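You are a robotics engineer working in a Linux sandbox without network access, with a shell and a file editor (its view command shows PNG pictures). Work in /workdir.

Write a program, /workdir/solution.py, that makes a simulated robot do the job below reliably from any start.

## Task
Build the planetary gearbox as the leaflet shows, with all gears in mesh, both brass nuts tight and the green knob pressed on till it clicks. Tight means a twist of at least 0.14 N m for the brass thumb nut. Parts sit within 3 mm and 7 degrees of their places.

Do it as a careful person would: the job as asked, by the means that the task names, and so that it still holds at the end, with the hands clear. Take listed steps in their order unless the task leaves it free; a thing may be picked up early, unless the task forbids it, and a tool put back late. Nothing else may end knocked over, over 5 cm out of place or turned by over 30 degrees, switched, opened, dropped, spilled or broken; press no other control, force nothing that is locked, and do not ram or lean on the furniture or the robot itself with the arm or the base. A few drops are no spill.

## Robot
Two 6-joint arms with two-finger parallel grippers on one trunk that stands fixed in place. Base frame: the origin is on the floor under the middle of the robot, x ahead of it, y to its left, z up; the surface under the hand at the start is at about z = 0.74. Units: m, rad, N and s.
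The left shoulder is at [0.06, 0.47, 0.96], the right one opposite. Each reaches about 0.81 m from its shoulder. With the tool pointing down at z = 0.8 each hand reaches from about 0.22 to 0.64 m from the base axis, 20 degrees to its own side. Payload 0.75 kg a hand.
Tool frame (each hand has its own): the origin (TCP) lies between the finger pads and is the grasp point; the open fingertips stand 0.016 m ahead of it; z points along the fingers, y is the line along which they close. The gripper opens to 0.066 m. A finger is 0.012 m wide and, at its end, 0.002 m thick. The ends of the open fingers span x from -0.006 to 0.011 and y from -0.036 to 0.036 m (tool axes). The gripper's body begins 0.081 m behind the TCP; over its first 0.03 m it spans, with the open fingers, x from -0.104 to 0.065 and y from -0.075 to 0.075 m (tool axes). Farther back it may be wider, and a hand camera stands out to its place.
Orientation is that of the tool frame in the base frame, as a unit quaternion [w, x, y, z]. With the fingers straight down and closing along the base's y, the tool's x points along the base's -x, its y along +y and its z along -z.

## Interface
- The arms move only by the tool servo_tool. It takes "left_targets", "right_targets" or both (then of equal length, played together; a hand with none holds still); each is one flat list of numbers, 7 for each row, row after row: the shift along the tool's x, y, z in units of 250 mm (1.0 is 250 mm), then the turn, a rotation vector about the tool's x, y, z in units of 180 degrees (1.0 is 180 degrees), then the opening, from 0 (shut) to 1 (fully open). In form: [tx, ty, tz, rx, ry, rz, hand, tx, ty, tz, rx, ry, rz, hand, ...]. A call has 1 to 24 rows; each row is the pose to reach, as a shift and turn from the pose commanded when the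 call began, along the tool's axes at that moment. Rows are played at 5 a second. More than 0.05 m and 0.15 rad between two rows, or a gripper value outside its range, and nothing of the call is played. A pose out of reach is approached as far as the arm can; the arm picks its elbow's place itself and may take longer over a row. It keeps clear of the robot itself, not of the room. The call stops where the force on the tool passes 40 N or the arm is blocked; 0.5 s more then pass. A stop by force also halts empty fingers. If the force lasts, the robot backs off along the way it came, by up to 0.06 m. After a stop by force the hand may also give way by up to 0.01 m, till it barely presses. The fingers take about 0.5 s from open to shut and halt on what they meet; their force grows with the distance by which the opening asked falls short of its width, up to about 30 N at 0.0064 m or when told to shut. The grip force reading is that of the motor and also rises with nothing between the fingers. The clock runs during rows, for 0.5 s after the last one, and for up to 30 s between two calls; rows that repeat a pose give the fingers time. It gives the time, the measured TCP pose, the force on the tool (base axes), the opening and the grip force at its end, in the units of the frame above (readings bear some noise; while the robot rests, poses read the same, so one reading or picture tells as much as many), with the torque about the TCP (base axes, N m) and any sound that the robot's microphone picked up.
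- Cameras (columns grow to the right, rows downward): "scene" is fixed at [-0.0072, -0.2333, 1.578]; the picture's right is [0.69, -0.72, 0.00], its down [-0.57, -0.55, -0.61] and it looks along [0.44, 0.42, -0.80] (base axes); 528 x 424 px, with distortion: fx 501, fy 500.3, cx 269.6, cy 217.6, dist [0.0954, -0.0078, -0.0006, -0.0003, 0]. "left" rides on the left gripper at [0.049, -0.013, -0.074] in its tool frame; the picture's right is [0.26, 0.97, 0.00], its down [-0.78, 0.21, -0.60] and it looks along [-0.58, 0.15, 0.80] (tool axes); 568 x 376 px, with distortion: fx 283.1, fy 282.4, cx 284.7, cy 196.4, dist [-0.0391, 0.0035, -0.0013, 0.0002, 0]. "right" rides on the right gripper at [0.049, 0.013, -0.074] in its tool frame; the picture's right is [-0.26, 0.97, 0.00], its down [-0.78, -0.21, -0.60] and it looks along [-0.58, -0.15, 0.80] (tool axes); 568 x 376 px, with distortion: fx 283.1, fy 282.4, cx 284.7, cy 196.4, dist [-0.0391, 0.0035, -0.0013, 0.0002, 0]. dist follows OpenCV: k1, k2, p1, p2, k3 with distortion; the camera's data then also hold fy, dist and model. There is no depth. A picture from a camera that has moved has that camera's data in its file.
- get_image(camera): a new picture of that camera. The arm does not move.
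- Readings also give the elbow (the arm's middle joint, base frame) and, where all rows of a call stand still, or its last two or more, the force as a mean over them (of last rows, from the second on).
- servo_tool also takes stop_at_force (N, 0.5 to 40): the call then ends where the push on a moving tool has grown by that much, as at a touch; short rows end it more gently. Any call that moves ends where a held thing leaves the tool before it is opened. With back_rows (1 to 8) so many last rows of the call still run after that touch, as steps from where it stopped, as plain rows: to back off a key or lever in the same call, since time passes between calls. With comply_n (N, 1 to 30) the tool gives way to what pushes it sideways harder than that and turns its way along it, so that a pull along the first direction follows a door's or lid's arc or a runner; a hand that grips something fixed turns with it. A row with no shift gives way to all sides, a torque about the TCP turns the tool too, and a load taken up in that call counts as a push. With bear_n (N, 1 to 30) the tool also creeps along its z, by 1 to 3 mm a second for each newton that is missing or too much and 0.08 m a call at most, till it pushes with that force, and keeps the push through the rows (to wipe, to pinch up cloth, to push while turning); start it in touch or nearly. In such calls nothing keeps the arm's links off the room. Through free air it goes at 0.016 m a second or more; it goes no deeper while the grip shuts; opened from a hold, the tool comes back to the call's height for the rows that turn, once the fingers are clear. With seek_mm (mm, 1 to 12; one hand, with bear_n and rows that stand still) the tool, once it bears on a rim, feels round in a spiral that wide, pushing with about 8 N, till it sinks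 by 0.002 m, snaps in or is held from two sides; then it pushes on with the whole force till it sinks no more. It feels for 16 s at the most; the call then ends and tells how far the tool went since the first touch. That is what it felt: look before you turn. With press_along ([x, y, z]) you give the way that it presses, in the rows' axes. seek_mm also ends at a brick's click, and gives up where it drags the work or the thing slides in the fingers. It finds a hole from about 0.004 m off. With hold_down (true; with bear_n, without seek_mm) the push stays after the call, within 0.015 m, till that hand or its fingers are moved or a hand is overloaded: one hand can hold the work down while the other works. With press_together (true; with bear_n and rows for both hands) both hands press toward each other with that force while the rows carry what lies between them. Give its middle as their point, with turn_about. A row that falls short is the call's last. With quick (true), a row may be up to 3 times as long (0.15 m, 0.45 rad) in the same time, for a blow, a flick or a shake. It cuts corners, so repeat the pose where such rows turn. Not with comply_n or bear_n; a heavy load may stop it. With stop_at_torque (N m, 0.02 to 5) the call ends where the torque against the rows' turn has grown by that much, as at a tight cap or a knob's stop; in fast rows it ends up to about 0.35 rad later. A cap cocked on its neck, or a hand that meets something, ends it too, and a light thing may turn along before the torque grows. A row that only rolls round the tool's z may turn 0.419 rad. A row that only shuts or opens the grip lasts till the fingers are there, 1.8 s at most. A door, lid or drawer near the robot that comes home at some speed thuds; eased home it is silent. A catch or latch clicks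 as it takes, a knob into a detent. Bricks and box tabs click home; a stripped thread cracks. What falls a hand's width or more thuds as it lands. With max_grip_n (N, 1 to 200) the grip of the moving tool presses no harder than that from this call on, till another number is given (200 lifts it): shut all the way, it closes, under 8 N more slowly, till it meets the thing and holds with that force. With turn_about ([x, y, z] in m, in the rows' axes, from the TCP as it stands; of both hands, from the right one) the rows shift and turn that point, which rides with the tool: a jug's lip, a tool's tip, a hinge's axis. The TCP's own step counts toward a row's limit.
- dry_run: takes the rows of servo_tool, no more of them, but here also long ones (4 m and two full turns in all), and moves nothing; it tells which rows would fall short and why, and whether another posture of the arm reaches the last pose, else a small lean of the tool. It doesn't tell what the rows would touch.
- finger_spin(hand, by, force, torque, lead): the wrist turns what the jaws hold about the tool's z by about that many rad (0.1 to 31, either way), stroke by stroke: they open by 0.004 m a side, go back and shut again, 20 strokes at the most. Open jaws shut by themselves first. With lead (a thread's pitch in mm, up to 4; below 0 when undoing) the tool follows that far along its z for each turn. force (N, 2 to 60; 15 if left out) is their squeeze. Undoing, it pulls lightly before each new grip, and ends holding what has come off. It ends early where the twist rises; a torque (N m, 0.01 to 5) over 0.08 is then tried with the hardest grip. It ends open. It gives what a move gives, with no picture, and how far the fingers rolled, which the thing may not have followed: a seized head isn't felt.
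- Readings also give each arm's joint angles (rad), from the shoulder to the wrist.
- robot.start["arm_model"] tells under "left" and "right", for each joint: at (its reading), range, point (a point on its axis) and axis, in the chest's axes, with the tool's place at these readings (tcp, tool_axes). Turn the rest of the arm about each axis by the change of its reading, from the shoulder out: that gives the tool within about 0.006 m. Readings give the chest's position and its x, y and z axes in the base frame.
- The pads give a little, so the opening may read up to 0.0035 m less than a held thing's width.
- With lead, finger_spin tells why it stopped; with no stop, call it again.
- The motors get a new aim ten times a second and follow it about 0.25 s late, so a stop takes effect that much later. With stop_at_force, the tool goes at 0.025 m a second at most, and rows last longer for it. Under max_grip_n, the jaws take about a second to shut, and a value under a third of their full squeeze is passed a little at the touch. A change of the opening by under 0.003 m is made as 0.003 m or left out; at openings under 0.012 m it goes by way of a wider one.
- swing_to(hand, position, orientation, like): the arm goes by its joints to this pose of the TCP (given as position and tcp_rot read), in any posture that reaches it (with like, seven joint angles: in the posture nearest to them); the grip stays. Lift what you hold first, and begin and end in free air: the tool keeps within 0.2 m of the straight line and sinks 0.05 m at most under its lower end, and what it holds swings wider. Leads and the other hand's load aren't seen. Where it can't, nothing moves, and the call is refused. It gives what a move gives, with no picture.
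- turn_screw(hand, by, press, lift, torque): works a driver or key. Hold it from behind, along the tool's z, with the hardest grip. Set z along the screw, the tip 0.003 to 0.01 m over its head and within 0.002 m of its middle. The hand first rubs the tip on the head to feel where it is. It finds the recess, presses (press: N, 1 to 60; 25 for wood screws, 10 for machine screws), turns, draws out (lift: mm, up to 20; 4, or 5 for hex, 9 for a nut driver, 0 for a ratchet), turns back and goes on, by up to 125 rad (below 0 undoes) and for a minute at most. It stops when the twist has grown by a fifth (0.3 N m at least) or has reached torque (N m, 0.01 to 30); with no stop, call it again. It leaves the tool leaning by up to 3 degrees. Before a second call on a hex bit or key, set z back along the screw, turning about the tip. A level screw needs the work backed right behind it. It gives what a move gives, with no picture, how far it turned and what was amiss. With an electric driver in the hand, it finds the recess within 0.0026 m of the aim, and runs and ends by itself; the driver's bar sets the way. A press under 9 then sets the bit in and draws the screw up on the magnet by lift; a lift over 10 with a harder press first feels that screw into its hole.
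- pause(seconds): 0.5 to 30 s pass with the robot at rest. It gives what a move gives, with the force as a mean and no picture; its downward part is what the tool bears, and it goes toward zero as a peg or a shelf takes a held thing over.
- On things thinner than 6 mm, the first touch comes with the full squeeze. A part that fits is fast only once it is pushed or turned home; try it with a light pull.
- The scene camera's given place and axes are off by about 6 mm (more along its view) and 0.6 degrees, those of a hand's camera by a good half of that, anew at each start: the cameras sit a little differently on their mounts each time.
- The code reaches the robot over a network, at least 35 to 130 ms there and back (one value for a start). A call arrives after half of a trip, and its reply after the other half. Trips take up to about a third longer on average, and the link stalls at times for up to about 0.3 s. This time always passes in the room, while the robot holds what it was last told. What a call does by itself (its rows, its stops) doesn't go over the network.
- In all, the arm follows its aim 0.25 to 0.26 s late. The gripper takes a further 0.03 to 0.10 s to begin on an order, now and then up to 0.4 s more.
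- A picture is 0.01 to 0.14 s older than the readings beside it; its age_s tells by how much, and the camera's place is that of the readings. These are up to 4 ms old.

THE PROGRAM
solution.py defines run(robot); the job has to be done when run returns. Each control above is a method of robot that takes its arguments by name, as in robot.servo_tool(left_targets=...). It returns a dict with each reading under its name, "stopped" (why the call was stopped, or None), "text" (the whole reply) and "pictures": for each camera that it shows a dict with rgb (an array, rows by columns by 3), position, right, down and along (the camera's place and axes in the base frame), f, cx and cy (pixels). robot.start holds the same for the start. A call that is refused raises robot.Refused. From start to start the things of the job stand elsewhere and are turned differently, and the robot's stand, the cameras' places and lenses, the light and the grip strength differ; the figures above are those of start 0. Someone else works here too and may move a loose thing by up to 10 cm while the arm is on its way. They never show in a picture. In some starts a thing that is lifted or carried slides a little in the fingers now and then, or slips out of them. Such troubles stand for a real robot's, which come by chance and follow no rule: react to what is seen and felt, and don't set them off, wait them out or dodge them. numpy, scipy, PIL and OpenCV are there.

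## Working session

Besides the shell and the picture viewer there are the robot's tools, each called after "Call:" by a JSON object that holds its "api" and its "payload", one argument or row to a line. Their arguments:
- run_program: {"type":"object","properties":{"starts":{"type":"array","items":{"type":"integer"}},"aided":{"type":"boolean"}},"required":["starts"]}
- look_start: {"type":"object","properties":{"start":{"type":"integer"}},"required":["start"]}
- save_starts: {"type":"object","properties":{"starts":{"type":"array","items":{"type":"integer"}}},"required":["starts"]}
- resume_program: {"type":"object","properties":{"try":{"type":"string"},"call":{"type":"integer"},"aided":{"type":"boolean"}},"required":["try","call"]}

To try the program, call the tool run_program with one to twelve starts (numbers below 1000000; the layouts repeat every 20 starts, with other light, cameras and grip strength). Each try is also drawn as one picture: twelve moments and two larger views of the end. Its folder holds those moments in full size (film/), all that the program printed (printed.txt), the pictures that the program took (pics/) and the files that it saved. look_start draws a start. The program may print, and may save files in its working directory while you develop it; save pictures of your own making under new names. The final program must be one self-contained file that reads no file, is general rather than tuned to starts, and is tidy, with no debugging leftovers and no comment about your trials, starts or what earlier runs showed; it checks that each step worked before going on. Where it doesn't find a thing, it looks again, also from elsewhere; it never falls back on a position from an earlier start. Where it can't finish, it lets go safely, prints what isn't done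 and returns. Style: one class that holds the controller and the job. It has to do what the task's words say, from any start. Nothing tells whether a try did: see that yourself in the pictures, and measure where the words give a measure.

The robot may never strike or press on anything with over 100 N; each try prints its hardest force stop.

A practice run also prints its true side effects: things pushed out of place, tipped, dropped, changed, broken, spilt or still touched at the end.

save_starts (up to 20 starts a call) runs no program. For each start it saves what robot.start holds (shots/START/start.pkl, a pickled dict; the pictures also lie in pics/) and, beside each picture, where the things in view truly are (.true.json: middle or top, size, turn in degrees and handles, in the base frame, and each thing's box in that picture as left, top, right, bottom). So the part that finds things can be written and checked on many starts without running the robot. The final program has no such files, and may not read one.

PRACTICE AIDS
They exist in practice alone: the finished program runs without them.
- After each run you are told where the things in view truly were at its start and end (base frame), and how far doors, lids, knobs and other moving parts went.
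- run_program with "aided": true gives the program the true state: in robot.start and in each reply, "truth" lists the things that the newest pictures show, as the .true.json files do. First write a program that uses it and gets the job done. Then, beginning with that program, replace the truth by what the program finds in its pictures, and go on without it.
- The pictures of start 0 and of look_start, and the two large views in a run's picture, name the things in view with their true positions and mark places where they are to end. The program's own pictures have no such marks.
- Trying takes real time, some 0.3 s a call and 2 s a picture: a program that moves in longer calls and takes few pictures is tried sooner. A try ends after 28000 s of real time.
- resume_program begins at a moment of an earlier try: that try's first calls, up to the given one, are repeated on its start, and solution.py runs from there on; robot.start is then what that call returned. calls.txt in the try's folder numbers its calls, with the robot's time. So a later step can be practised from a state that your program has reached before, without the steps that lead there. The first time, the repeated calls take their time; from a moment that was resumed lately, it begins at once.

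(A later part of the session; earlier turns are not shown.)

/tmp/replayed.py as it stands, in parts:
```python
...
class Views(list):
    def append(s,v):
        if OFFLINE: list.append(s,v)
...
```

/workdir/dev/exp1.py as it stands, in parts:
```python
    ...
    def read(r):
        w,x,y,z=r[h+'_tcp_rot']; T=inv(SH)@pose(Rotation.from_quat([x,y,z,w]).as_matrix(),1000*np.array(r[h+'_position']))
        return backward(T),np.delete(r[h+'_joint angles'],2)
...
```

```bash
cd /workdir; grep -v " reach " runs/043_start120/said.txt | head -100 | cut -c1-150
```

```text
[0] == screw left 60 35.00 1.08
[6]   sees nut 0.39 99 err [-0.2  0.4  0.3] true [  0. -63.  59.] tilt 0/0
[15]   stroke 60  19.40 -0.01 -10 [-0.   0.4  1.1] 7.30 5.89 true [  0. -62.  59.] yaw -16.0 tilt 0
[18]   sees nut 0.39 124 err [-0.4 -0.6  0.1] true [  0. -62.  59.] tilt 0/0
[34]   stroke 60  19.50 0.19 -8 [0.5 0.8 1.2] 7.13 5.70 true [  0. -62.  59.] yaw -76.0 tilt 0
[37]   sees nut 0.41 117 err [-0.4 -0.6 -0. ] true [  0. -62.  59.] tilt 0/0
[44]   stroke 60  19.60 0.32 -6 [0.5 0.6 1. ] 6.97 5.56 true [  0. -63.  59.] yaw -136.0 tilt 0
[47]   sees nut 0.42 120 err [-0.3  0.2 -0.2] true [  0. -63.  59.] tilt 0/0
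[49]   stroke 60  19.40 0.29 -7 [0.4 0.5 1. ] 6.80 5.40 true [  0. -63.  59.] yaw 164.0 tilt 0
[52]   sees nut 0.41 126 err [-0.3  0.1 -0.3] true [  0. -63.  59.] tilt 0/0
[54]   stroke 60  19.60 -0.25 -9 [-0.5  0.2  1.3] 6.63 5.26 true [ -1. -62.  59.] yaw 104.0 tilt 0
[57]   sees nut 0.42 119 err [-0.7 -0.5 -0.3] true [  0. -62.  59.] tilt 1/0
[63]   stroke 60  19.60 0.41 -5 [0.7 0.  1.3] 6.47 5.22 true [  0. -63.  58.] yaw 44.0 tilt 0
[66]   sees nut 0.42 118 err [-0.5  0.3  0.6] true [  0. -63.  58.] tilt 1/0
[68]   stroke 60  19.40 0.37 -6 [ 0.1 -0.5  1. ] 6.30 5.19 true [  0. -63.  58.] yaw -15.0 tilt 0
[71]   sees nut 0.42 125 err [-0.4  0.2  0.5] true [  0. -63.  58.] tilt 1/0
[73]   stroke 60  19.50 0.24 -8 [-0.2 -0.1  1. ] 6.13 5.05 true [  0. -62.  58.] yaw -75.0 tilt 0
[76]   sees nut 0.40 115 err [-0.6 -0.7  0.3] true [  0. -62.  58.] tilt 1/0
[78]   stroke 60  19.60 0.39 -5 [0.1 0.2 1.2] 5.97 4.88 true [  0. -62.  58.] yaw -135.0 tilt 0
[81]   sees nut 0.42 122 err [-0.7 -0.6  0.2] true [  0. -62.  58.] tilt 1/0
[90]   stroke 60  19.40 0.30 -8 [-0.1  0.2  1.1] 5.80 4.73 true [  0. -62.  58.] yaw 166.0 tilt 0
[93]   sees nut 0.39 122 err [-0.7 -0.5  0.1] true [  0. -62.  58.] tilt 1/0
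[95]   stroke 60  19.50 0.15 -7 [0.9 0.1 1.6] 5.63 4.61 true [  0. -62.  58.] yaw 106.0 tilt 0
[98]   sees nut 0.40 125 err [-0.3  0.5  0. ] true [  0. -63.  58.] tilt 1/0
[100]   stroke 60  19.60 0.20 -8 [-0.   0.1  0.9] 5.47 4.57 true [  0. -62.  57.] yaw 46.0 tilt 0
[103]   sees nut 0.43 112 err [-0.6 -0.5  0.9] true [  0. -62.  57.] tilt 1/0
[105]   stroke 60  19.40 0.27 -8 [0.3 0.1 1.1] 5.30 4.41 true [  0. -63.  57.] yaw -14.0 tilt 0
[108]   sees nut 0.42 115 err [-0.7  0.4  0.7] true [  0. -63.  57.] tilt 1/0
[114]   stroke 60  19.50 0.16 -9 [0.3 0.1 1.3] 5.13 4.28 true [  0. -63.  57.] yaw -74.0 tilt 0
[117]   sees nut 0.44 118 err [-0.6  0.3  0.6] true [  0. -63.  57.] tilt 1/0
[119]   stroke 60  19.60 -0.12 -8 [0.1 0.3 1.2] 4.97 4.20 true [  0. -63.  57.] yaw -134.0 tilt 0
[122]   sees nut 0.43 118 err [-0.6  0.2  0.5] true [  0. -63.  57.] tilt 1/0
[124]   stroke 60  19.40 0.20 -6 [0.3 0.2 1.3] 4.83 4.08 true [  0. -63.  57.] yaw 166.0 tilt 0
[127]   sees nut 0.43 115 err [-0.6  0.2  0.4] true [  0. -63.  57.] tilt 1/0
[129]   stroke 60  19.50 0.36 -7 [0.2 0.2 1.3] 4.71 3.96 true [  0. -63.  57.] yaw 106.0 tilt 0
[132]   sees nut 0.40 116 err [-0.6  0.1  0.2] true [  0. -63.  57.] tilt 1/0
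[134]   stroke 60  19.60 0.34 -6 [0.4 0.3 1.1] 4.60 3.81 true [  0. -63.  56.] yaw 46.0 tilt 0
[137]   sees nut 0.43 119 err [-0.6  0.1  1.1] true [  0. -63.  56.] tilt 1/0
[139]   stroke 60  19.40 0.37 -6 [0.4 0.2 1.4] 4.44 3.65 true [  0. -63.  56.] yaw -14.0 tilt 0
[142]   sees nut 0.39 122 err [-0.6  0.1  1. ] true [  0. -63.  56.] tilt 1/0
[152]   stroke 60  19.50 0.28 -7 [0.5 0.1 1.5] 4.28 3.53 true [  0. -63.  56.] yaw -73.0 tilt 0
[155]   sees nut 0.41 115 err [-0.5  0.2  0.9] true [  0. -63.  56.] tilt 1/0
[157]   stroke 60  19.50 0.30 -7 [ 0.3 -0.1  1.2] 4.16 3.48 true [  0. -63.  56.] yaw -133.0 tilt 0
[160]   sees nut 0.42 121 err [-0.5  0.2  0.8] true [  0. -63.  56.] tilt 1/0
[162]   stroke 60  19.20 0.31 -7 [0.4 0.  1.2] 4.12 3.35 true [  0. -63.  56.] yaw 168.0 tilt 0
[165]   sees nut 0.40 118 err [-0.5  0.2  0.7] true [  0. -63.  56.] tilt 1/0
[171]   stroke 60  19.20 0.31 -9 [-0.1  0.1  1.4] 3.98 3.25 true [  0. -63.  56.] yaw 108.0 tilt 0
[174]   sees nut 0.40 118 err [-0.6  0.2  0.5] true [  0. -63.  56.] tilt 1/0
[176]   stroke 60  19.50 0.31 -8 [0.3 0.1 1.2] 3.88 3.08 true [  0. -63.  55.] yaw 48.0 tilt 0
[179]   sees nut 0.42 114 err [-0.8  0.3  1.5] true [  0. -63.  55.] tilt 1/0
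[181]   stroke 60  19.20 0.18 -10 [0.  0.8 1.2] 3.71 3.06 true [  0. -63.  55.] yaw -12.0 tilt 0
[184]   sees nut 0.43 110 err [-0.8  0.3  1.5] true [  0. -63.  55.] tilt 1/0
[189]   stroke 60  19.20 -0.01 -9 [0.3 0.7 0.9] 3.69 3.04 true [  0. -63.  55.] yaw -72.0 tilt 0
[192]   sees nut 0.44 114 err [-0.8  0.5  1.5] true [  0. -63.  55.] tilt 1/0
[194]   stroke 60  19.60 0.15 -9 [0.3 0.2 1.1] 3.67 3.04 true [  0. -62.  55.] yaw -132.0 tilt 0
[197]   sees nut 0.42 111 err [-0.9 -0.3  1.5] true [  0. -62.  55.] tilt 1/0
[199]   stroke 60  19.20 0.14 -9 [0.5 0.2 1.1] 3.68 3.06 true [  0. -62.  55.] yaw 169.0 tilt 0
[202]   sees nut 0.43 116 err [-1.  -0.3  1.5] true [  0. -62.  55.] tilt 1/0
[208]   stroke 60  19.20 -0.07 -9 [0.4 0.7 1.1] 3.69 3.09 true [  0. -62.  55.] yaw 109.0 tilt 0
[211]   sees nut 0.43 112 err [-0.9 -0.2  1.6] true [  0. -62.  55.] tilt 1/0
[216]   stroke 60  19.40 0.23 -6 [0.5 0.5 1. ] 3.72 3.14 true [  0. -62.  54.] yaw 49.0 tilt 0
[219]   sees nut 0.42 115 err [-1.  -0.2  2.6] true [  0. -62.  54.] tilt 1/0
[221]   stroke 60  19.20 0.18 -7 [0.4 0.4 1.1] 3.78 3.19 true [  0. -62.  54.] yaw -11.0 tilt 0
[224]   sees nut 0.38 112 err [-1.  -0.3  2.7] true [  0. -62.  54.] tilt 1/0
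[226]   stroke 60  19.20 0.13 -7 [0.4 0.5 1.2] 3.82 3.22 true [  0. -62.  54.] yaw -71.0 tilt 0
[229]   sees nut 0.42 109 err [-1.  -0.3  2.7] true [  0. -62.  54.] tilt 1/0
[231]   stroke 60  19.50 0.20 -9 [0.4 0.3 1.3] 3.85 3.22 true [  0. -62.  54.] yaw -131.0 tilt 0
[234]   sees nut 0.42 110 err [-1.  -0.3  2.6] true [  0. -62.  54.] tilt 1/0
[236]   stroke 60  19.20 0.25 -8 [0.4 0.3 1.4] 3.85 3.20 true [  0. -62.  54.] yaw 170.0 tilt 0
[239]   sees nut 0.42 113 err [-1.  -0.2  2.6] true [  0. -62.  54.] tilt 1/0
[241]   stroke 60  19.20 0.27 -6 [0.6 0.4 1. ] 3.83 3.17 true [  0. -62.  54.] yaw 110.0 tilt 0
[244]   sees nut 0.41 113 err [-1.1 -0.3  2.5] true [  0. -62.  54.] tilt 1/0
[246]   stroke 60  19.40 -0.04 -9 [0.3 0.5 1.3] 3.80 3.09 true [ -1. -63.  54.] yaw 51.0 tilt 0
[249]   sees nut 0.41 110 err [-1.1  0.6  3.5] true [  0. -63.  53.] tilt 1/0
[251]   stroke 60  19.20 0.22 -7 [0.6 0.5 1.2] 3.73 3.08 true [ -1. -63.  54.] yaw 22.0 tilt 0
[254]   sees nut 0.41 118 err [-1.1  0.6  3.4] true [  0. -63.  53.] tilt 1/0
[256]   stroke 60  19.20 0.24 -8 [0.5 0.9 1. ] 3.71 2.99 true [  0. -63.  53.] yaw 21.0 tilt 0
[259]   sees nut 0.40 111 err [-1.1  0.4  3.4] true [  0. -63.  53.] tilt 1/0
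[269]   stroke 60  19.20 0.09 -10 [0.4 0.6 1.1] 3.63 2.92 true [  0. -63.  53.] yaw 20.0 tilt 0
[272]   sees nut 0.42 117 err [-1.   0.5  3.4] true [  0. -63.  53.] tilt 1/0
[277]   stroke 60  19.20 0.31 -8 [0.9 0.6 1.1] 3.55 2.91 true [  0. -63.  54.] yaw 19.0 tilt 0
[280]   sees nut 0.39 112 err [-1.   0.5  3.3] true [  0. -63.  53.] tilt 1/0
[282] STOP left stopped in row 13 (left hand): the held thing left the tool; the commanded pose is now the [-0.83  0.55  1.73  0.79  0.38  1.95] []
[282]   stroke 60 ): the held thi 0.00 -0.07 1 [ 1.5 -2.2  6.6] 3.54 2.84 true [  0. -63.  53.] yaw 19.0 tilt 0
[288]   sees nut 0.37 99 err [-1.1  0.5  3.2] true [  0. -63.  53.] tilt 1/0
[294]   stroke 60  19.20 0.17 -9 [0.1 0.7 1.5] 3.48 2.77 true [  0. -62.  53.] yaw 19.0 tilt 0
[297]   sees nut 0.40 109 err [-1.1 -0.3  3.2] true [  0. -62.  53.] tilt 1/0
[299] STOP left stopped in row 13 (left hand): the held thing left the tool; the commanded pose is now the [-0.83  0.55  1.72  0.76  0.38  1.98] []
[299]   stroke 60 ): the held thi 0.00 -0.21 -1 [ 1.7 -2.4  7. ] 3.40 2.72 true [  0. -63.  53.] yaw 18.0 tilt 0
[302]   sees nut 0.40 107 err [-0.8  0.4  3.2] true [  0. -63.  53.] tilt 1/0
[308]   stroke 60  19.50 0.36 -8 [-0.1  0.6  1.5] 3.35 2.70 true [  0. -62.  53.] yaw 17.0 tilt 0
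[311]   sees nut 0.41 104 err [-1.  -0.4  3.1] true [  0. -62.  53.] tilt 1/0
[313]   stroke 60  19.50 0.25 -10 [0.1 1.1 1.5] 3.34 2.66 true [  0. -63.  53.] yaw 17.0 tilt 0
[316]   sees nut 0.43 121 err [-1.   0.5  3.1] true [  0. -63.  53.] tilt 1/0
[326]   stroke 60  19.50 0.17 -11 [2.4 0.3 1.8] 3.29 2.63 true [  0. -63.  53.] yaw 16.0 tilt 0
[329]   sees nut 0.41 116 err [-1.   0.4  3.1] true [  0. -63.  53.] tilt 1/0
[331]   stroke 60  19.50 0.28 -10 [1.2 0.5 1.7] 3.26 2.65 true [  0. -63.  53.] yaw 16.0 tilt 0
[334]   sees nut 0.40 116 err [-1.1  0.4  3. ] true [  0. -63.  53.] tilt 1/0
[341]   stroke 60  19.50 0.32 -10 [ 1.7 -0.1  2. ] 3.28 2.54 true [  0. -63.  53.] yaw 15.0 tilt 0
[344]   sees nut 0.42 114 err [-1.1  0.5  2.9] true [  0. -63.  53.] tilt 1/0
```

```bash
cd /workdir; python - <<'EOF'
import glob,re,numpy as np
for d in sorted(glob.glob('runs/039*')+glob.glob('runs/04[12]*')):
    L=open(d+'/said.txt').read().split('\n'); cur=None; out=[]
    for l in L:
        if '== screw' in l: cur=dict(head=l.split()[3:6],E=[],n=0,c0=int(l[1:l.index(']')])); out.append(cur)
        elif 'SNAP nut' in l and cur: cur['c1']=int(l[1:l.index(']')]); cur=None
        elif 'sees nut' in l and cur:
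            m=re.search(r'err \[(.*?)\]',l); cur['E'].append([float(x) for x in m[1].split()])
        elif ' stroke ' in l and cur: cur['n']+=1
    print(d[5:],' | '.join(f"{c['head']} n{c['n']} calls {c.get('c1',0)-c['c0']} z {np.min(np.array(c['E'])[:,2])}..{np.max(np.array(c['E'])[:,2])} xy {np.abs(np.array(c['E'])[:,:2]).max()}" for c in out))
EOF
```

```text
039_start101 ['right', '72', '-35.00'] n39 calls 240 z -0.6..0.4 xy 0.7 | ['left', '66', '-40.00'] n42 calls 312 z -0.5..0.6 xy 1.6
039_start114 ['left', '126', '-30.00'] n27 calls 252 z -0.5..0.5 xy 0.7 | ['left', '270', '-0.00'] n20 calls 198 z -0.5..0.6 xy 0.9
039_start116 ['left', '126', '-30.00'] n27 calls 226 z -0.3..0.6 xy 0.8 | ['left', '270', '-0.00'] n13 calls 147 z -0.9..0.4 xy 0.8
039_start117 ['left', '126', '-25.00'] n27 calls 224 z -0.4..0.6 xy 0.9 | ['left', '270', '-0.00'] n13 calls 143 z -0.6..0.4 xy 0.6
039_start118 ['left', '120', '-30.00'] n28 calls 201 z -0.2..0.7 xy 0.8 | ['left', '270', '-0.00'] n14 calls 139 z -0.1..0.7 xy 0.5
039_start120 ['left', '270', '-0.00'] n17 calls 157 z -0.1..0.8 xy 0.5 | ['left', '270', '-0.00'] n14 calls 141 z -0.0..0.8 xy 0.7
039_start125 ['left', '66', '-35.00'] n42 calls 330 z -0.3..0.7 xy 1.0 | ['left', '132', '-25.00'] n26 calls 228 z -0.4..0.7 xy 1.1
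039_start128 ['left', '72', '-35.00'] n39 calls 299 z -0.6..0.4 xy 0.6 | ['left', '144', '-25.00'] n25 calls 206 z -0.4..0.6 xy 0.7
041_start127 
041_start130 ['left', '144', '-25.00'] n25 calls 209 z -0.6..0.6 xy 0.6 | ['right', '120', '-30.00'] n28 calls 229 z -0.7..0.3 xy 1.0
041_start139 ['left', '270', '-0.00'] n14 calls 140 z -0.4..0.4 xy 0.6 | ['left', '270', '-0.00'] n14 calls 136 z 0.1..1.0 xy 0.7
041_start142 ['left', '120', '-30.00'] n28 calls 220 z -0.2..0.6 xy 1.0 | ['left', '270', '-0.00'] n14 calls 149 z -0.0..0.9 xy 0.7
041_start146 ['left', '132', '-30.00'] n26 calls 217 z -0.4..0.6 xy 0.8 | ['left', '66', '-35.00'] n42 calls 333 z -0.2..1.0 xy 0.9
041_start149 ['right', '144', '-25.00'] n25 calls 203 z -0.9..0.2 xy 0.9 | ['left', '270', '-0.00'] n17 calls 164 z 0.1..0.8 xy 0.7
041_start153 ['left', '168', '-15.00'] n23 calls 197 z -0.5..1.2 xy 1.0 | ['left', '270', '-0.00'] n13 calls 132 z -0.0..0.8 xy 0.6
041_start155 ['left', '270', '-0.00'] n14 calls 129 z -0.2..0.5 xy 0.6 | ['left', '96', '-35.00'] n32 calls 232 z -0.3..0.8 xy 1.3
042_start127 ['left', '102', '-35.00'] n31 calls 197 z -0.5..0.7 xy 0.7 | ['left', '48', '-40.00'] n55 calls 405 z -0.3..0.9 xy 0.9
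042_start151 ['left', '96', '-35.00'] n32 calls 243 z -0.6..0.5 xy 0.9 | ['left', '174', '-15.00'] n22 calls 169 z -0.1..0.9 xy 0.8
042_start152 ['right', '156', '-15.00'] n24 calls 215 z -0.6..0.6 xy 0.7 | ['left', '120', '-30.00'] n28 calls 241 z -0.1..0.8 xy 1.5
042_start154 ['left', '270', '-0.00'] n20 calls 180 z -0.7..0.2 xy 0.6 | ['left', '126', '-30.00'] n27 calls 203 z -0.2..0.8 xy 0.7
042_start162 ['left', '120', '-30.00'] n28 calls 265 z -0.3..0.7 xy 1.0 | ['left', '270', '-0.00'] n14 calls 153 z 0.2..1.0 xy 0.7
042_start163 ['left', '270', '-0.00'] n14 calls 149 z -0.1..0.9 xy 0.7 | ['left', '126', '-30.00'] n27 calls 257 z -0.2..0.9 xy 1.0
042_start164 ['right', '114', '-30.00'] n29 calls 221 z -0.9..0.2 xy 0.8 | ['left', '78', '-35.00'] n37 calls 252 z -0.5..0.5 xy 1.0
042_start169 ['left', '270', '-0.00'] n14 calls 153 z 0.1..1.0 xy 0.8 | ['right', '144', '-25.00'] n25 calls 194 z -0.6..0.4 xy 1.0
```

```bash
cd /workdir; ls; wc -l src/*.py; grep -n "np.r_\[0" src/j_nuts.py
```

```text
dev
pics
runs
shots
solution.py
src
start0
summ.py
summ.txt
v
    84 src/a_math.py
   115 src/b_shape.py
    69 src/c_kit.py
   276 src/d_see.py
    96 src/e_hand.py
    83 src/e_kin.py
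    38 src/e_land.py
   195 src/e_search.py
    96 src/e_take.py
   182 src/f_core.py
   158 src/g_move.py
   140 src/h_look.py
   151 src/i_find.py
   106 src/i_plan.py
   239 src/j_hold.py
   121 src/j_nuts.py
   225 src/k_job.py
  2374 total
21:                for lean in np.r_[0, 15:46:5, -45:-14:5] * DEG:
```

```bash
cd /workdir; cat dev/build.py; cat dev/hooks.py; cat dev/e_all.py; cat dev/t40.py; cat dev/snap.py
```

```text
"""build.py final | build.py dev EXPERIMENT.py [snapshot.pkl]"""
import sys,glob,re,base64
src=''.join(open(f).read() for f in sorted(glob.glob('/workdir/src/[a-z]_*.py')))
if sys.argv[1]=='final':
    out=re.sub(r'(?m)^ *#~ .*\n','',src)
else:
    out=re.sub(r'(?m)^( *)#~ ',r'\1',src)+'\n\n'+open('/workdir/dev/hooks.py').read()+'\n'+open(sys.argv[2]).read()
    if len(sys.argv)>3: out+='\nSNAP=%r\n'%base64.b64encode(open(sys.argv[3],'rb').read())
open('/workdir/solution.py','w').write(out); compile(out,'solution.py','exec'); print(len(out.splitlines()),'lines')
import pickle,time,traceback,base64,copy
np.set_printoptions(precision=2,suppress=True,linewidth=200)
class Views(list):
    def append(s,v):
        if OFFLINE: list.append(s,v)
TRACE=[];VIEWS=Views();SAID=[];SNAP=None;SNAPS=[];OFFLINE=False
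def say(*a):
    line=f'[{len(TAPE.log)}] '+' '.join('%.2f'%x if isinstance(x,float) else str(x) for x in a); SAID.append(line)
    if OFFLINE: print(line)
    else: open('said.txt','a').write(line+'\n')
def strip(r):
    r=dict(r); r['pictures']={c:{k:v for k,v in p.items() if k!='rgb'} for c,p in r.get('pictures',{}).items()}; return r
class Tape:
    def __init__(s,robot): s.r=robot; s.start=robot.start; s.Refused=robot.Refused; s.log=[]; s.truth=robot.start.get('truth')
    def __getattr__(s,name):
        def call(**k):
            try: r=getattr(s.r,name)(**k)
            except s.Refused as e:
                s.log.append((name,k,str(e))); say('REFUSED',name,str(e)[:300]); raise
            s.log.append((name,k,strip(r)))
            if r.get('truth'): s.truth=r['truth']
            return r
        return call
def snapshot(b,tag):
    say('SNAP',tag)
    d=dict(spread=b.spread.copy(),arms=[{k:copy.deepcopy(v) for k,v in vars(a).items() if k!='held'} for a in b.arms],
           parts=[{k:(v.name if k=='arm' and v else v.slot if k=='parent' and v else copy.deepcopy(v)) for k,v in vars(p).items() if k!='shape'} for p in [b.housing]+b.parts])
    SNAPS.append((len(TAPE.log),tag,d))
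    if tag=='trouble': dump()
def dump():
    if not OFFLINE: pickle.dump(dict(start=strip(TAPE.start),log=TAPE.log,trace=TRACE,snaps=SNAPS,snap=SNAP),open('tape.pkl','wb'))
def restore(b,d):
    b.spread=d['spread'].copy(); b.overview=[]; b.take_stock=lambda:None
    for a,x in zip(b.arms,d['arms']): vars(a).update(copy.deepcopy(x)); a.held=None
    for p,x in zip([b.housing]+b.parts,d['parts']):
        vars(p).update(copy.deepcopy(x))
        if p.parent: p.parent=([b.housing]+b.parts)[(p.parent-42)//6]
        if 'left' not in x: p.left=THREAD
        if 'missed' not in x: p.missed=p.searches=0
        if 'idling' not in x: p.idling=False
        if 'pushed' not in x: p.pushed=False
        if 'done' not in x: p.done=bool(p.parent)
        if p.pose is not None: p.shape=shape_at(b.shapes,p.kind,p.pose)
        if p.arm: p.arm=[a for a in b.arms if a.name==p.arm][0]; p.arm.held=p; p.shape=b.shapes[p.kind]
def run(robot):
    global TAPE,B
    TAPE=Tape(robot); t=time.process_time()
    try:
        B=GearboxBuilder(TAPE)
        if SNAP: restore(B,pickle.loads(base64.b64decode(SNAP)))
        experiment(B)
    except Exception: 
        say(traceback.format_exc()); print(traceback.format_exc()[-150:])
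    import resource; print('calls',len(TAPE.log),'cpu',round(time.process_time()-t),'MB',resource.getrusage(resource.RUSAGE_SELF).ru_maxrss//1024)
    dump()
NAME={'bearing':'bearing','carrier':'carrier','axle':'axle','planet':'planet gear','ring':'ring gear','sun':'sun','cover':'cover','nut':'nut','knob':'knob','housing':'housing'}
def truths(kind,truth=None):
    T=truth or TAPE.truth or []; O=[t for t in list(T)+list(TAPE.start.get('truth') or []) if 'board' in t['name']]
    if not O: return []
    return [dict(t,at=1000*(np.array(t['centre'])-[*O[0]['centre'][:2],.752])) for t in T if NAME[kind] in t['name']]
def err(b,part):
    T=truths(part.kind)
    if not T: return ''
    m=carry(part.pose,b.shapes[part.kind].middle); t=min(T,key=lambda t:np.linalg.norm(t['at']-m))
    return f"err {(m-t['at']).round(1)} true {t['at'].round(0)} tilt {tilt(part.pose)/DEG:.0f}/{t['tilt']:.0f}"
def cheat(b,V):
    T=[]
    for l in [TAPE.start]+[l[2] for l in TAPE.log]:
        for t in l.get('truth') or []:
            if not any(u['name']==t['name'] and np.linalg.norm(np.subtract(u['centre'],t['centre']))<.004 for u in T): T.append(t)
    for kind in CUES:
        for p,t in zip([p for p in b.parts if p.kind==kind],truths(kind,T)):
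            sc,w=best_pose(kind,b.shapes,(1,*t['at'][:2],int(kind=='axle' and 45<t['tilt']<135)),V,b.scene(),b.terrain())
            if kind in('ring','cover') and t['tilt']<3: w=shift(*t['at'][:2],t['at'][2]-b.shapes[kind].middle[2])@turn(z=(t['yaw']+90)*DEG)
            b.put(p,w,(1.5,1.5,1.5,.08,.08,.08)); b.rest(p); say(kind,sc,w[:3,3],tilt(p.pose)/DEG)
def lean(h): return np.arctan2(h[2,0],-h[2,2])/DEG
FORCE_LEAN=0
def nut_truth(b,p):
    T=truths(p.kind)
    if not T: return ''
    t=min(T,key=lambda t:np.linalg.norm(t['at']-p.pose[:3,3])); return f"true {t['at'].round(0)} yaw {t['yaw']} tilt {t['tilt']}"
def experiment(b): b.build()
from replay import *
import time
ns=code(); globals().update({k:v for k,v in ns.items() if k not in('run','print','draw')})
class R: start=pickle.load(open('runs/010_start100/tape.pkl','rb'))['start']
b=GearboxBuilder(R); restore(b,pickle.load(open('/tmp/snap.pkl','rb')))
c=b.of_kind('cover')[0]; n=b.of_kind('nut')[0]
n.pose=shift(-121,-108,0)
S=[a.shoulder.copy() for a in b.arms]
for dx,dy in ((0,0),(-10,0),(0,10),(-10,10),(-20,20),(0,-10),(-10,-10),(10,0)):
    for a,s in zip(b.arms,S): a.shoulder=shift(dx,dy)@s
    t=time.time(); leg=b.plan(c,lifted(b.seats(c),3)); print(dx,dy,leg and (leg.arm.name,round(leg.cost,1),leg.final,leg.place[:3,3].round(),round(heading(leg.place)/DEG)),round(time.time()-t,1))
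"""snap.py RUN CALL|TAG[:n] -> /tmp/snap.pkl (state after that call of the tape); prints the call to resume from"""
from replay import *
def own(run,stop=None,quiet=True):
    d=glob.glob(f'/workdir/runs/{run}*')[0]; ns={}; exec(compile(open(d+'/solution.py').read(),d+'/solution.py','exec'),ns); return replay(run,None,stop,quiet,ns)
if __name__=='__main__':
    d=glob.glob(f'/workdir/runs/{sys.argv[1]}*')[0]; T=pickle.load(open(d+'/tape.pkl','rb'))
    offset=int(open(d+'/calls.txt').read().strip().split('\n')[-1].split()[0])-len(T['log'])
    if sys.argv[2].isdigit():
        ns=own(sys.argv[1],int(sys.argv[2])); ns['snapshot'](ns['B'],'x'); S=ns['SNAPS'][-1]
    else:
        tag,_,n=sys.argv[2].partition(':'); S=[s for s in T['snaps'] if s[1]==tag][int(n or 0)]
    pickle.dump(S[2],open('/tmp/snap.pkl','wb')); print(os.path.basename(d),'call',S[0]+offset)
```

```bash
cd /workdir; sed -i 's/np.r_\[0, 15:46:5, -45:-14:5\]/np.r_[0, -45:-14:5]/' src/j_nuts.py; python dev/build.py final; cat src/a_math.py src/b_shape.py src/c_kit.py
```

```text
2339 lines
"""Assembles the planetary gearbox kit with two arms, guided by the hand cameras.

Lengths are in mm. The work frame has its origin on the top of the kit board, under the
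middle of the housing, with x away from the robot and z up. Poses are 4 x 4 matrices.
"""
from types import SimpleNamespace as Record

import cv2
import numpy as np
from scipy.linalg import block_diag
from scipy.ndimage import binary_erosion
from scipy.spatial import ConvexHull
from scipy.spatial.transform import Rotation

DEG = np.pi / 180
UP = np.array([0.0, 0.0, 1.0])


# ---------------------------------------------------------------- poses

def unit(v):
    return v / (np.linalg.norm(v, axis=-1, keepdims=True) + 1e-12)


def wrap(angle, period=2 * np.pi):
    return (angle + period / 2) % period - period / 2


def mean_angle(angles, period):
    return np.angle(np.exp(2j * np.pi * np.array(angles) / period).sum()) * period / (2 * np.pi)


def beyond(v, size):
    """What is left of a vector when it is shortened by this much."""
    return unit(v) * max(0.0, np.linalg.norm(v) - size)


def pose(rotation=None, place=(0, 0, 0)):
    t = np.eye(4)
    if rotation is not None:
        t[:3, :3] = rotation
    t[:3, 3] = place
    return t


def shift(x=0.0, y=0.0, z=0.0):
    return pose(None, (x, y, z))


def turn(x=0.0, y=0.0, z=0.0):
    return pose(cv2.Rodrigues(np.array([x, y, z], float))[0])


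def inv(t):
    return pose(t[:3, :3].T, -t[:3, :3].T @ t[:3, 3])


def carry(t, points):
    return np.asarray(points) @ t[:3, :3].T + t[:3, 3]


def step(v):
    """The pose of a shift v[:3] and a rotation vector v[3:]."""
    return shift(*v[:3]) @ turn(*v[3:])


def gap(a, b):
    """The step that leads from pose a to pose b, in the axes of a."""
    d = inv(a) @ b
    return np.r_[d[:3, 3], Rotation.from_matrix(d[:3, :3]).as_rotvec()]


def lifted(t, height):
    return shift(z=height) @ t


def tilt(t):
    return np.arccos(np.clip(t[2, 2], -1, 1))


def heading(t):
    return np.arctan2(t[1, 0] - t[0, 1], t[0, 0] + t[1, 1])


# ---------------------------------------------------------------- shapes

def disc(radius, x=0.0, y=0.0):
    a = np.linspace(0, 2 * np.pi, max(32, int(4 * radius)), endpoint=False)
    return np.c_[x + radius * np.cos(a), y + radius * np.sin(a)]


def box(x0, x1, y0, y1):
    return np.array([[x0, y0], [x1, y0], [x1, y1], [x0, y1]], float)


def spun(outline, angle):
    return outline @ turn(z=angle)[:2, :2].T


def cogs(count, flank):
    """An outline with a lobe on the x axis; flank lists (radius, half width), inside first."""
    half = np.array([[np.sqrt(r * r - w * w), -w] for r, w in flank])
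    lobe = np.r_[half, half[::-1] * [1, -1]]
    return np.vstack([spun(lobe, 2 * np.pi * k / count) for k in range(count)])


def filled(shape, points, margin=0.0):
    """Which points (in the shape's frame) lie in it; the margin thickens it along z."""
    cell = shape.cell_of(points[..., 0], points[..., 1])
    z = points[..., 2]
    return (z >= shape.low.take(cell) - margin) & (z <= shape.top.take(cell) + margin)


def make_shape(layers, cell=0.25, spacing=0.8):
    """A solid of prisms (outline, z0, z1, paint, bevel); the paint None cuts the prism away.

    It is kept as a map of its lower and of its upper face, with points along its edges.
    """
    corners = np.vstack([layer[0] for layer in layers])
    solid = [layer for layer in layers if layer[3]]
    lo = np.r_[corners.min(0) - 1, min(layer[1] for layer in solid)]
    hi = np.r_[corners.max(0) + 1, max(layer[2] for layer in solid)]
    nx, ny = np.ceil((hi - lo)[:2] / cell).astype(int) + 1

    def cell_of(x, y):
        column = np.clip(((x - lo[0]) / cell + 0.5).astype(np.int32), 0, nx - 1)
        return np.clip(((y - lo[1]) / cell + 0.5).astype(np.int32), 0, ny - 1) * nx + column

    low, top = np.full((ny, nx), 1e3, np.float32), np.full((ny, nx), -1e3, np.float32)
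    paints = np.zeros((ny, nx), np.uint8)
    for outline, z0, z1, paint, _ in layers:
        mask = np.zeros((ny, nx), np.uint8)
        cv2.fillPoly(mask, [np.round((outline - lo[:2]) / cell * 16).astype(np.int32)], 1, shift=4)
        mask = mask > 0
        if paint:
            paints[mask & (top <= z1 + 0.01)] = list(PAINTS).index(paint)
            low[mask], top[mask] = np.minimum(low[mask], z0), np.maximum(top[mask], z1)
        else:
            from_top, from_below = mask & (top <= z1 + 0.01), mask & (low >= z0 - 0.01)
            top[from_top] = np.minimum(top[from_top], z0)
            low[from_below] = np.maximum(low[from_below], z1)
    shape = Record(lo=lo, hi=hi, low=low, top=top, paints=paints, cell_of=cell_of, walls=[])

    edges = []
    for index, (outline, z0, z1, paint, bevel) in enumerate(layers):
        sides = np.roll(outline, -1, 0) - outline
        outward = np.c_[unit(sides)[:, ::-1] * ([1, -1] if paint else [-1, 1]), np.zeros(len(sides))]
        shape.walls.append(Record(corners=outline, outward=outward, z0=z0 + bevel, z1=z1 - bevel,
                                  index=index))
        counts = np.maximum(1, np.round(np.linalg.norm(sides, axis=1) / spacing).astype(int))
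        side = np.repeat(np.arange(len(sides)), counts)
        along = np.concatenate([(np.arange(n) + 0.5) / n for n in counts])
        flat, normal = outline[side] + sides[side] * along[:, None], outward[side]
        for level, z in enumerate((z0, z1)):
            points = np.c_[flat, np.full(len(flat), z)]
            probes = [points + normal * a + UP * b for a in (-0.45, 0.45) for b in (-0.1, 0.1)]
            full = np.array([filled(shape, probe) for probe in probes])
            inner, outer = (paints.take(cell_of(*probes[k].T[:2])) for k in (0, 2))
            keep = (full.sum(0) % 2 == 1) | (full[0] & full[2] & ~full[1] & (inner != outer))
            cap = np.where(full[0] ^ full[2], 1.0, -1.0)[:, None] * UP
            cut = (full.sum(0) == 1)[:, None] * bevel
            edges.append(np.c_[points, np.cross(UP, normal), normal, cap, cut,
                               np.full(len(flat), 3 * index + level)][keep])
    shape.edges = np.vstack(edges)
    shape.middle = (lo + hi) / 2
    return shape


def surface_points(shape):
    """Points a millimetre apart all over a shape."""
    grid = np.stack(np.meshgrid(*(np.linspace(a, b, int(b - a) + 1) for a, b in zip(shape.lo, shape.hi))), -1)
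    full = filled(shape, grid, 0.01)
    return grid[full & ~binary_erosion(full)]


def outline_points(shape, eye):
    """Points on the edges and wall silhouettes that an eye (in the shape's frame) may see.

    Each row holds the place, the edge's direction, the width of its bevel and its number.
    """
    e = shape.edges
    view = unit(eye - e[:, :3])
    wall, cap = (e[:, 6:9] * view).sum(1), (e[:, 9:12] * view).sum(1)
    on_wall = np.where((wall > 0) & (cap > 0), 0.5, np.abs(cap) > np.abs(wall))
    places = e[:, :3] - e[:, 12:13] * (e[:, 9:12] * on_wall[:, None] + e[:, 6:9] * (1 - on_wall[:, None]))
    rows = [np.c_[places, e[:, 3:6], e[:, 12:]]]
    for w in shape.walls:
        levels = np.arange(w.z0 + 0.5, w.z1 - 0.4, 0.8)
        facing = ((eye[:2] - w.corners) * w.outward[:, :2]).sum(1) > 0
        at = np.flatnonzero(facing != np.roll(facing, 1))
        if len(levels) and len(at):
            k = np.repeat(at, len(levels))
            normal = unit(w.outward[k] + w.outward[k - 1])
            points = np.c_[w.corners[k], np.tile(levels, len(at))]
            keep = filled(shape, points - 0.4 * normal) & ~filled(shape, points + 0.5 * normal)
            rows.append(np.c_[points, np.tile([*UP, 0, 3 * w.index + 2], (len(k), 1))][keep])
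    return np.vstack(rows)


# ---------------------------------------------------------------- the kit

TABLE = -12.0
PAINTS = {"table": (112, 113, 118), "finger": (32, 30, 29), "wood": (175, 160, 140),
          "label": (230, 220, 209), "black": (60, 58, 58), "grey": (135, 132, 131),
          "white": (208, 197, 186), "orange": (195, 103, 58), "teal": (52, 135, 130),
          "yellow": (178, 146, 40), "green": (72, 143, 70), "plate": (150, 144, 146),
          "brass": (170, 133, 58), "steel": (125, 120, 118)}
COLOURS = np.array(list(PAINTS.values()), float)
MIRRORS = np.array([name in ("brass", "steel") for name in PAINTS])
SIDES = (-1, 1)
THIRDS = (0, 120 * DEG, 240 * DEG)
STUD, ORBIT = 62.0, 30.0


def ears(z0, z1, paint):
    return [(outline, z0, z1, paint, 0) for s in SIDES
            for outline in (disc(9.5, 0, s * STUD), box(-9, 9, *sorted((s * 50, s * STUD))))]


def board_layers():
    layers = [(box(-129.8, 129.8, -319.7, 319.7), TABLE, 0, "wood", 0),
              (box(-125, -111, -65, 65), -1, 0, "label", 0)]
    layers += [(box(*sorted((a * x0, a * 62.7)), *sorted((b * y0, b * 81.5))), 0, 5, "orange", 0)
               for a in SIDES for b in SIDES for x0, y0 in ((56, 59.1), (40.1, 75))]
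    for x, y, radius, height in ((-100, 105, 9, 8), (-100, 145, 9, 8), (-100, 185, 9, 8),
                                 (-70, 255, 15, 9), (-35, -285, 12, 9)):
        layers += [(disc(radius, x, y), 0, height, "grey", 0), (disc(5.55, x, y), 0, height, None, 0)]
    return layers


def housing_layers():
    layers = [(box(-55.8, 55.8, -74.7, 74.7), 0, 6, "plate", 0)] + ears(6, 24, "black")
    for outer, inner, height in ((54, 47.25, 24), (38.9, 34.65, 14), (17.9, 13.4, 11)):
        layers += [(disc(outer), 6, height, "black", 0), (disc(inner), 6, height, None, 0),
                   (disc(inner), 0, 6, "plate", 0)]
    return layers + [(disc(2.8, 0, s * STUD), 24, 54, "steel", 1) for s in SIDES]


def part_layers():
    gear = cogs(12, [(12.1, 2.1), (15, 1.2), (17.2, 0.6)])
    gaps = spun(cogs(36, [(43.3, 3.1), (45, 2.8), (48, 0.8)]), 5 * DEG)
    arms = [(spun(outline, a), 7, 17, "teal", 0)
            for a in THIRDS for outline in (box(0, 26, -8, 8), disc(9, ORBIT))]
    spokes = [(spun(box(-6, 6, -48, 48), a), 3, 9, "white", 0) for a in (0, 90 * DEG)]
    return {
        "bearing": [(disc(13), 0, 8, "steel", 0.4), (disc(12.2), 0, 8, "plate", 0),
                    (disc(11.1), 0, 8, "black", 0), (disc(7.15), 0, 8, "plate", 0),
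                    (disc(5.4), 0, 8, None, 0)],
        "carrier": [(disc(5), 0, 7, "teal", 0.7), (disc(12), 7, 17, "teal", 0)] + arms
        + [(spun(disc(5.2, ORBIT), a), 9, 17, None, 0.7) for a in THIRDS]
        + [(disc(4.85), 9.5, 17, None, 0.7)],
        "axle": [(disc(5), 0, 24, "steel", 1)],
        "planet": [(gear, 0, 14, "orange", 0.4), (disc(5.2), 0, 14, None, 0.6)],
        "ring": [(disc(54.1), 0, 14, "grey", 0)] + ears(0, 14, "grey") + [(gaps, 0, 14, None, 0.3)]
        + [(disc(3.1, 0, s * STUD), 0, 14, None, 0.7) for s in SIDES],
        "sun": [(disc(4.5), 0, 7, "yellow", 0.7), (gear, 7, 21, "yellow", 0.4),
                (disc(6), 21, 35.5, "yellow", 0.3), (disc(4), 35.5, 46, "yellow", 0.7)],
        "cover": [(disc(54), 0, 9, "white", 0), (disc(47), 0, 9, None, 0)] + ears(0, 9, "white") + spokes
        + [(disc(13.1), 2, 13, "white", 0.3), (disc(6.25), 2, 13, None, 0.7)]
        + [(disc(3.1, 0, s * STUD), 0, 9, None, 0.7) for s in SIDES],
        "nut": [(disc(6.9), 0, 4, "brass", 0.3), (disc(10.25), 4, 13, "brass", 0.7),
                (disc(3.1), 0, 13, None, 0.5)],
        "knob": [(disc(15.6), 0, 14, "green", 1.1), (disc(4), 0, 11, None, 0.5)],
        # A lying axle mirrors the table, and shows only as the image of the lamps in it.
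        "streak": [(box(0, 1, -4, 4), 0, 24, "black", 0), (disc(1.4, 2.4), 1, 23, "label", 0)],
    }
```

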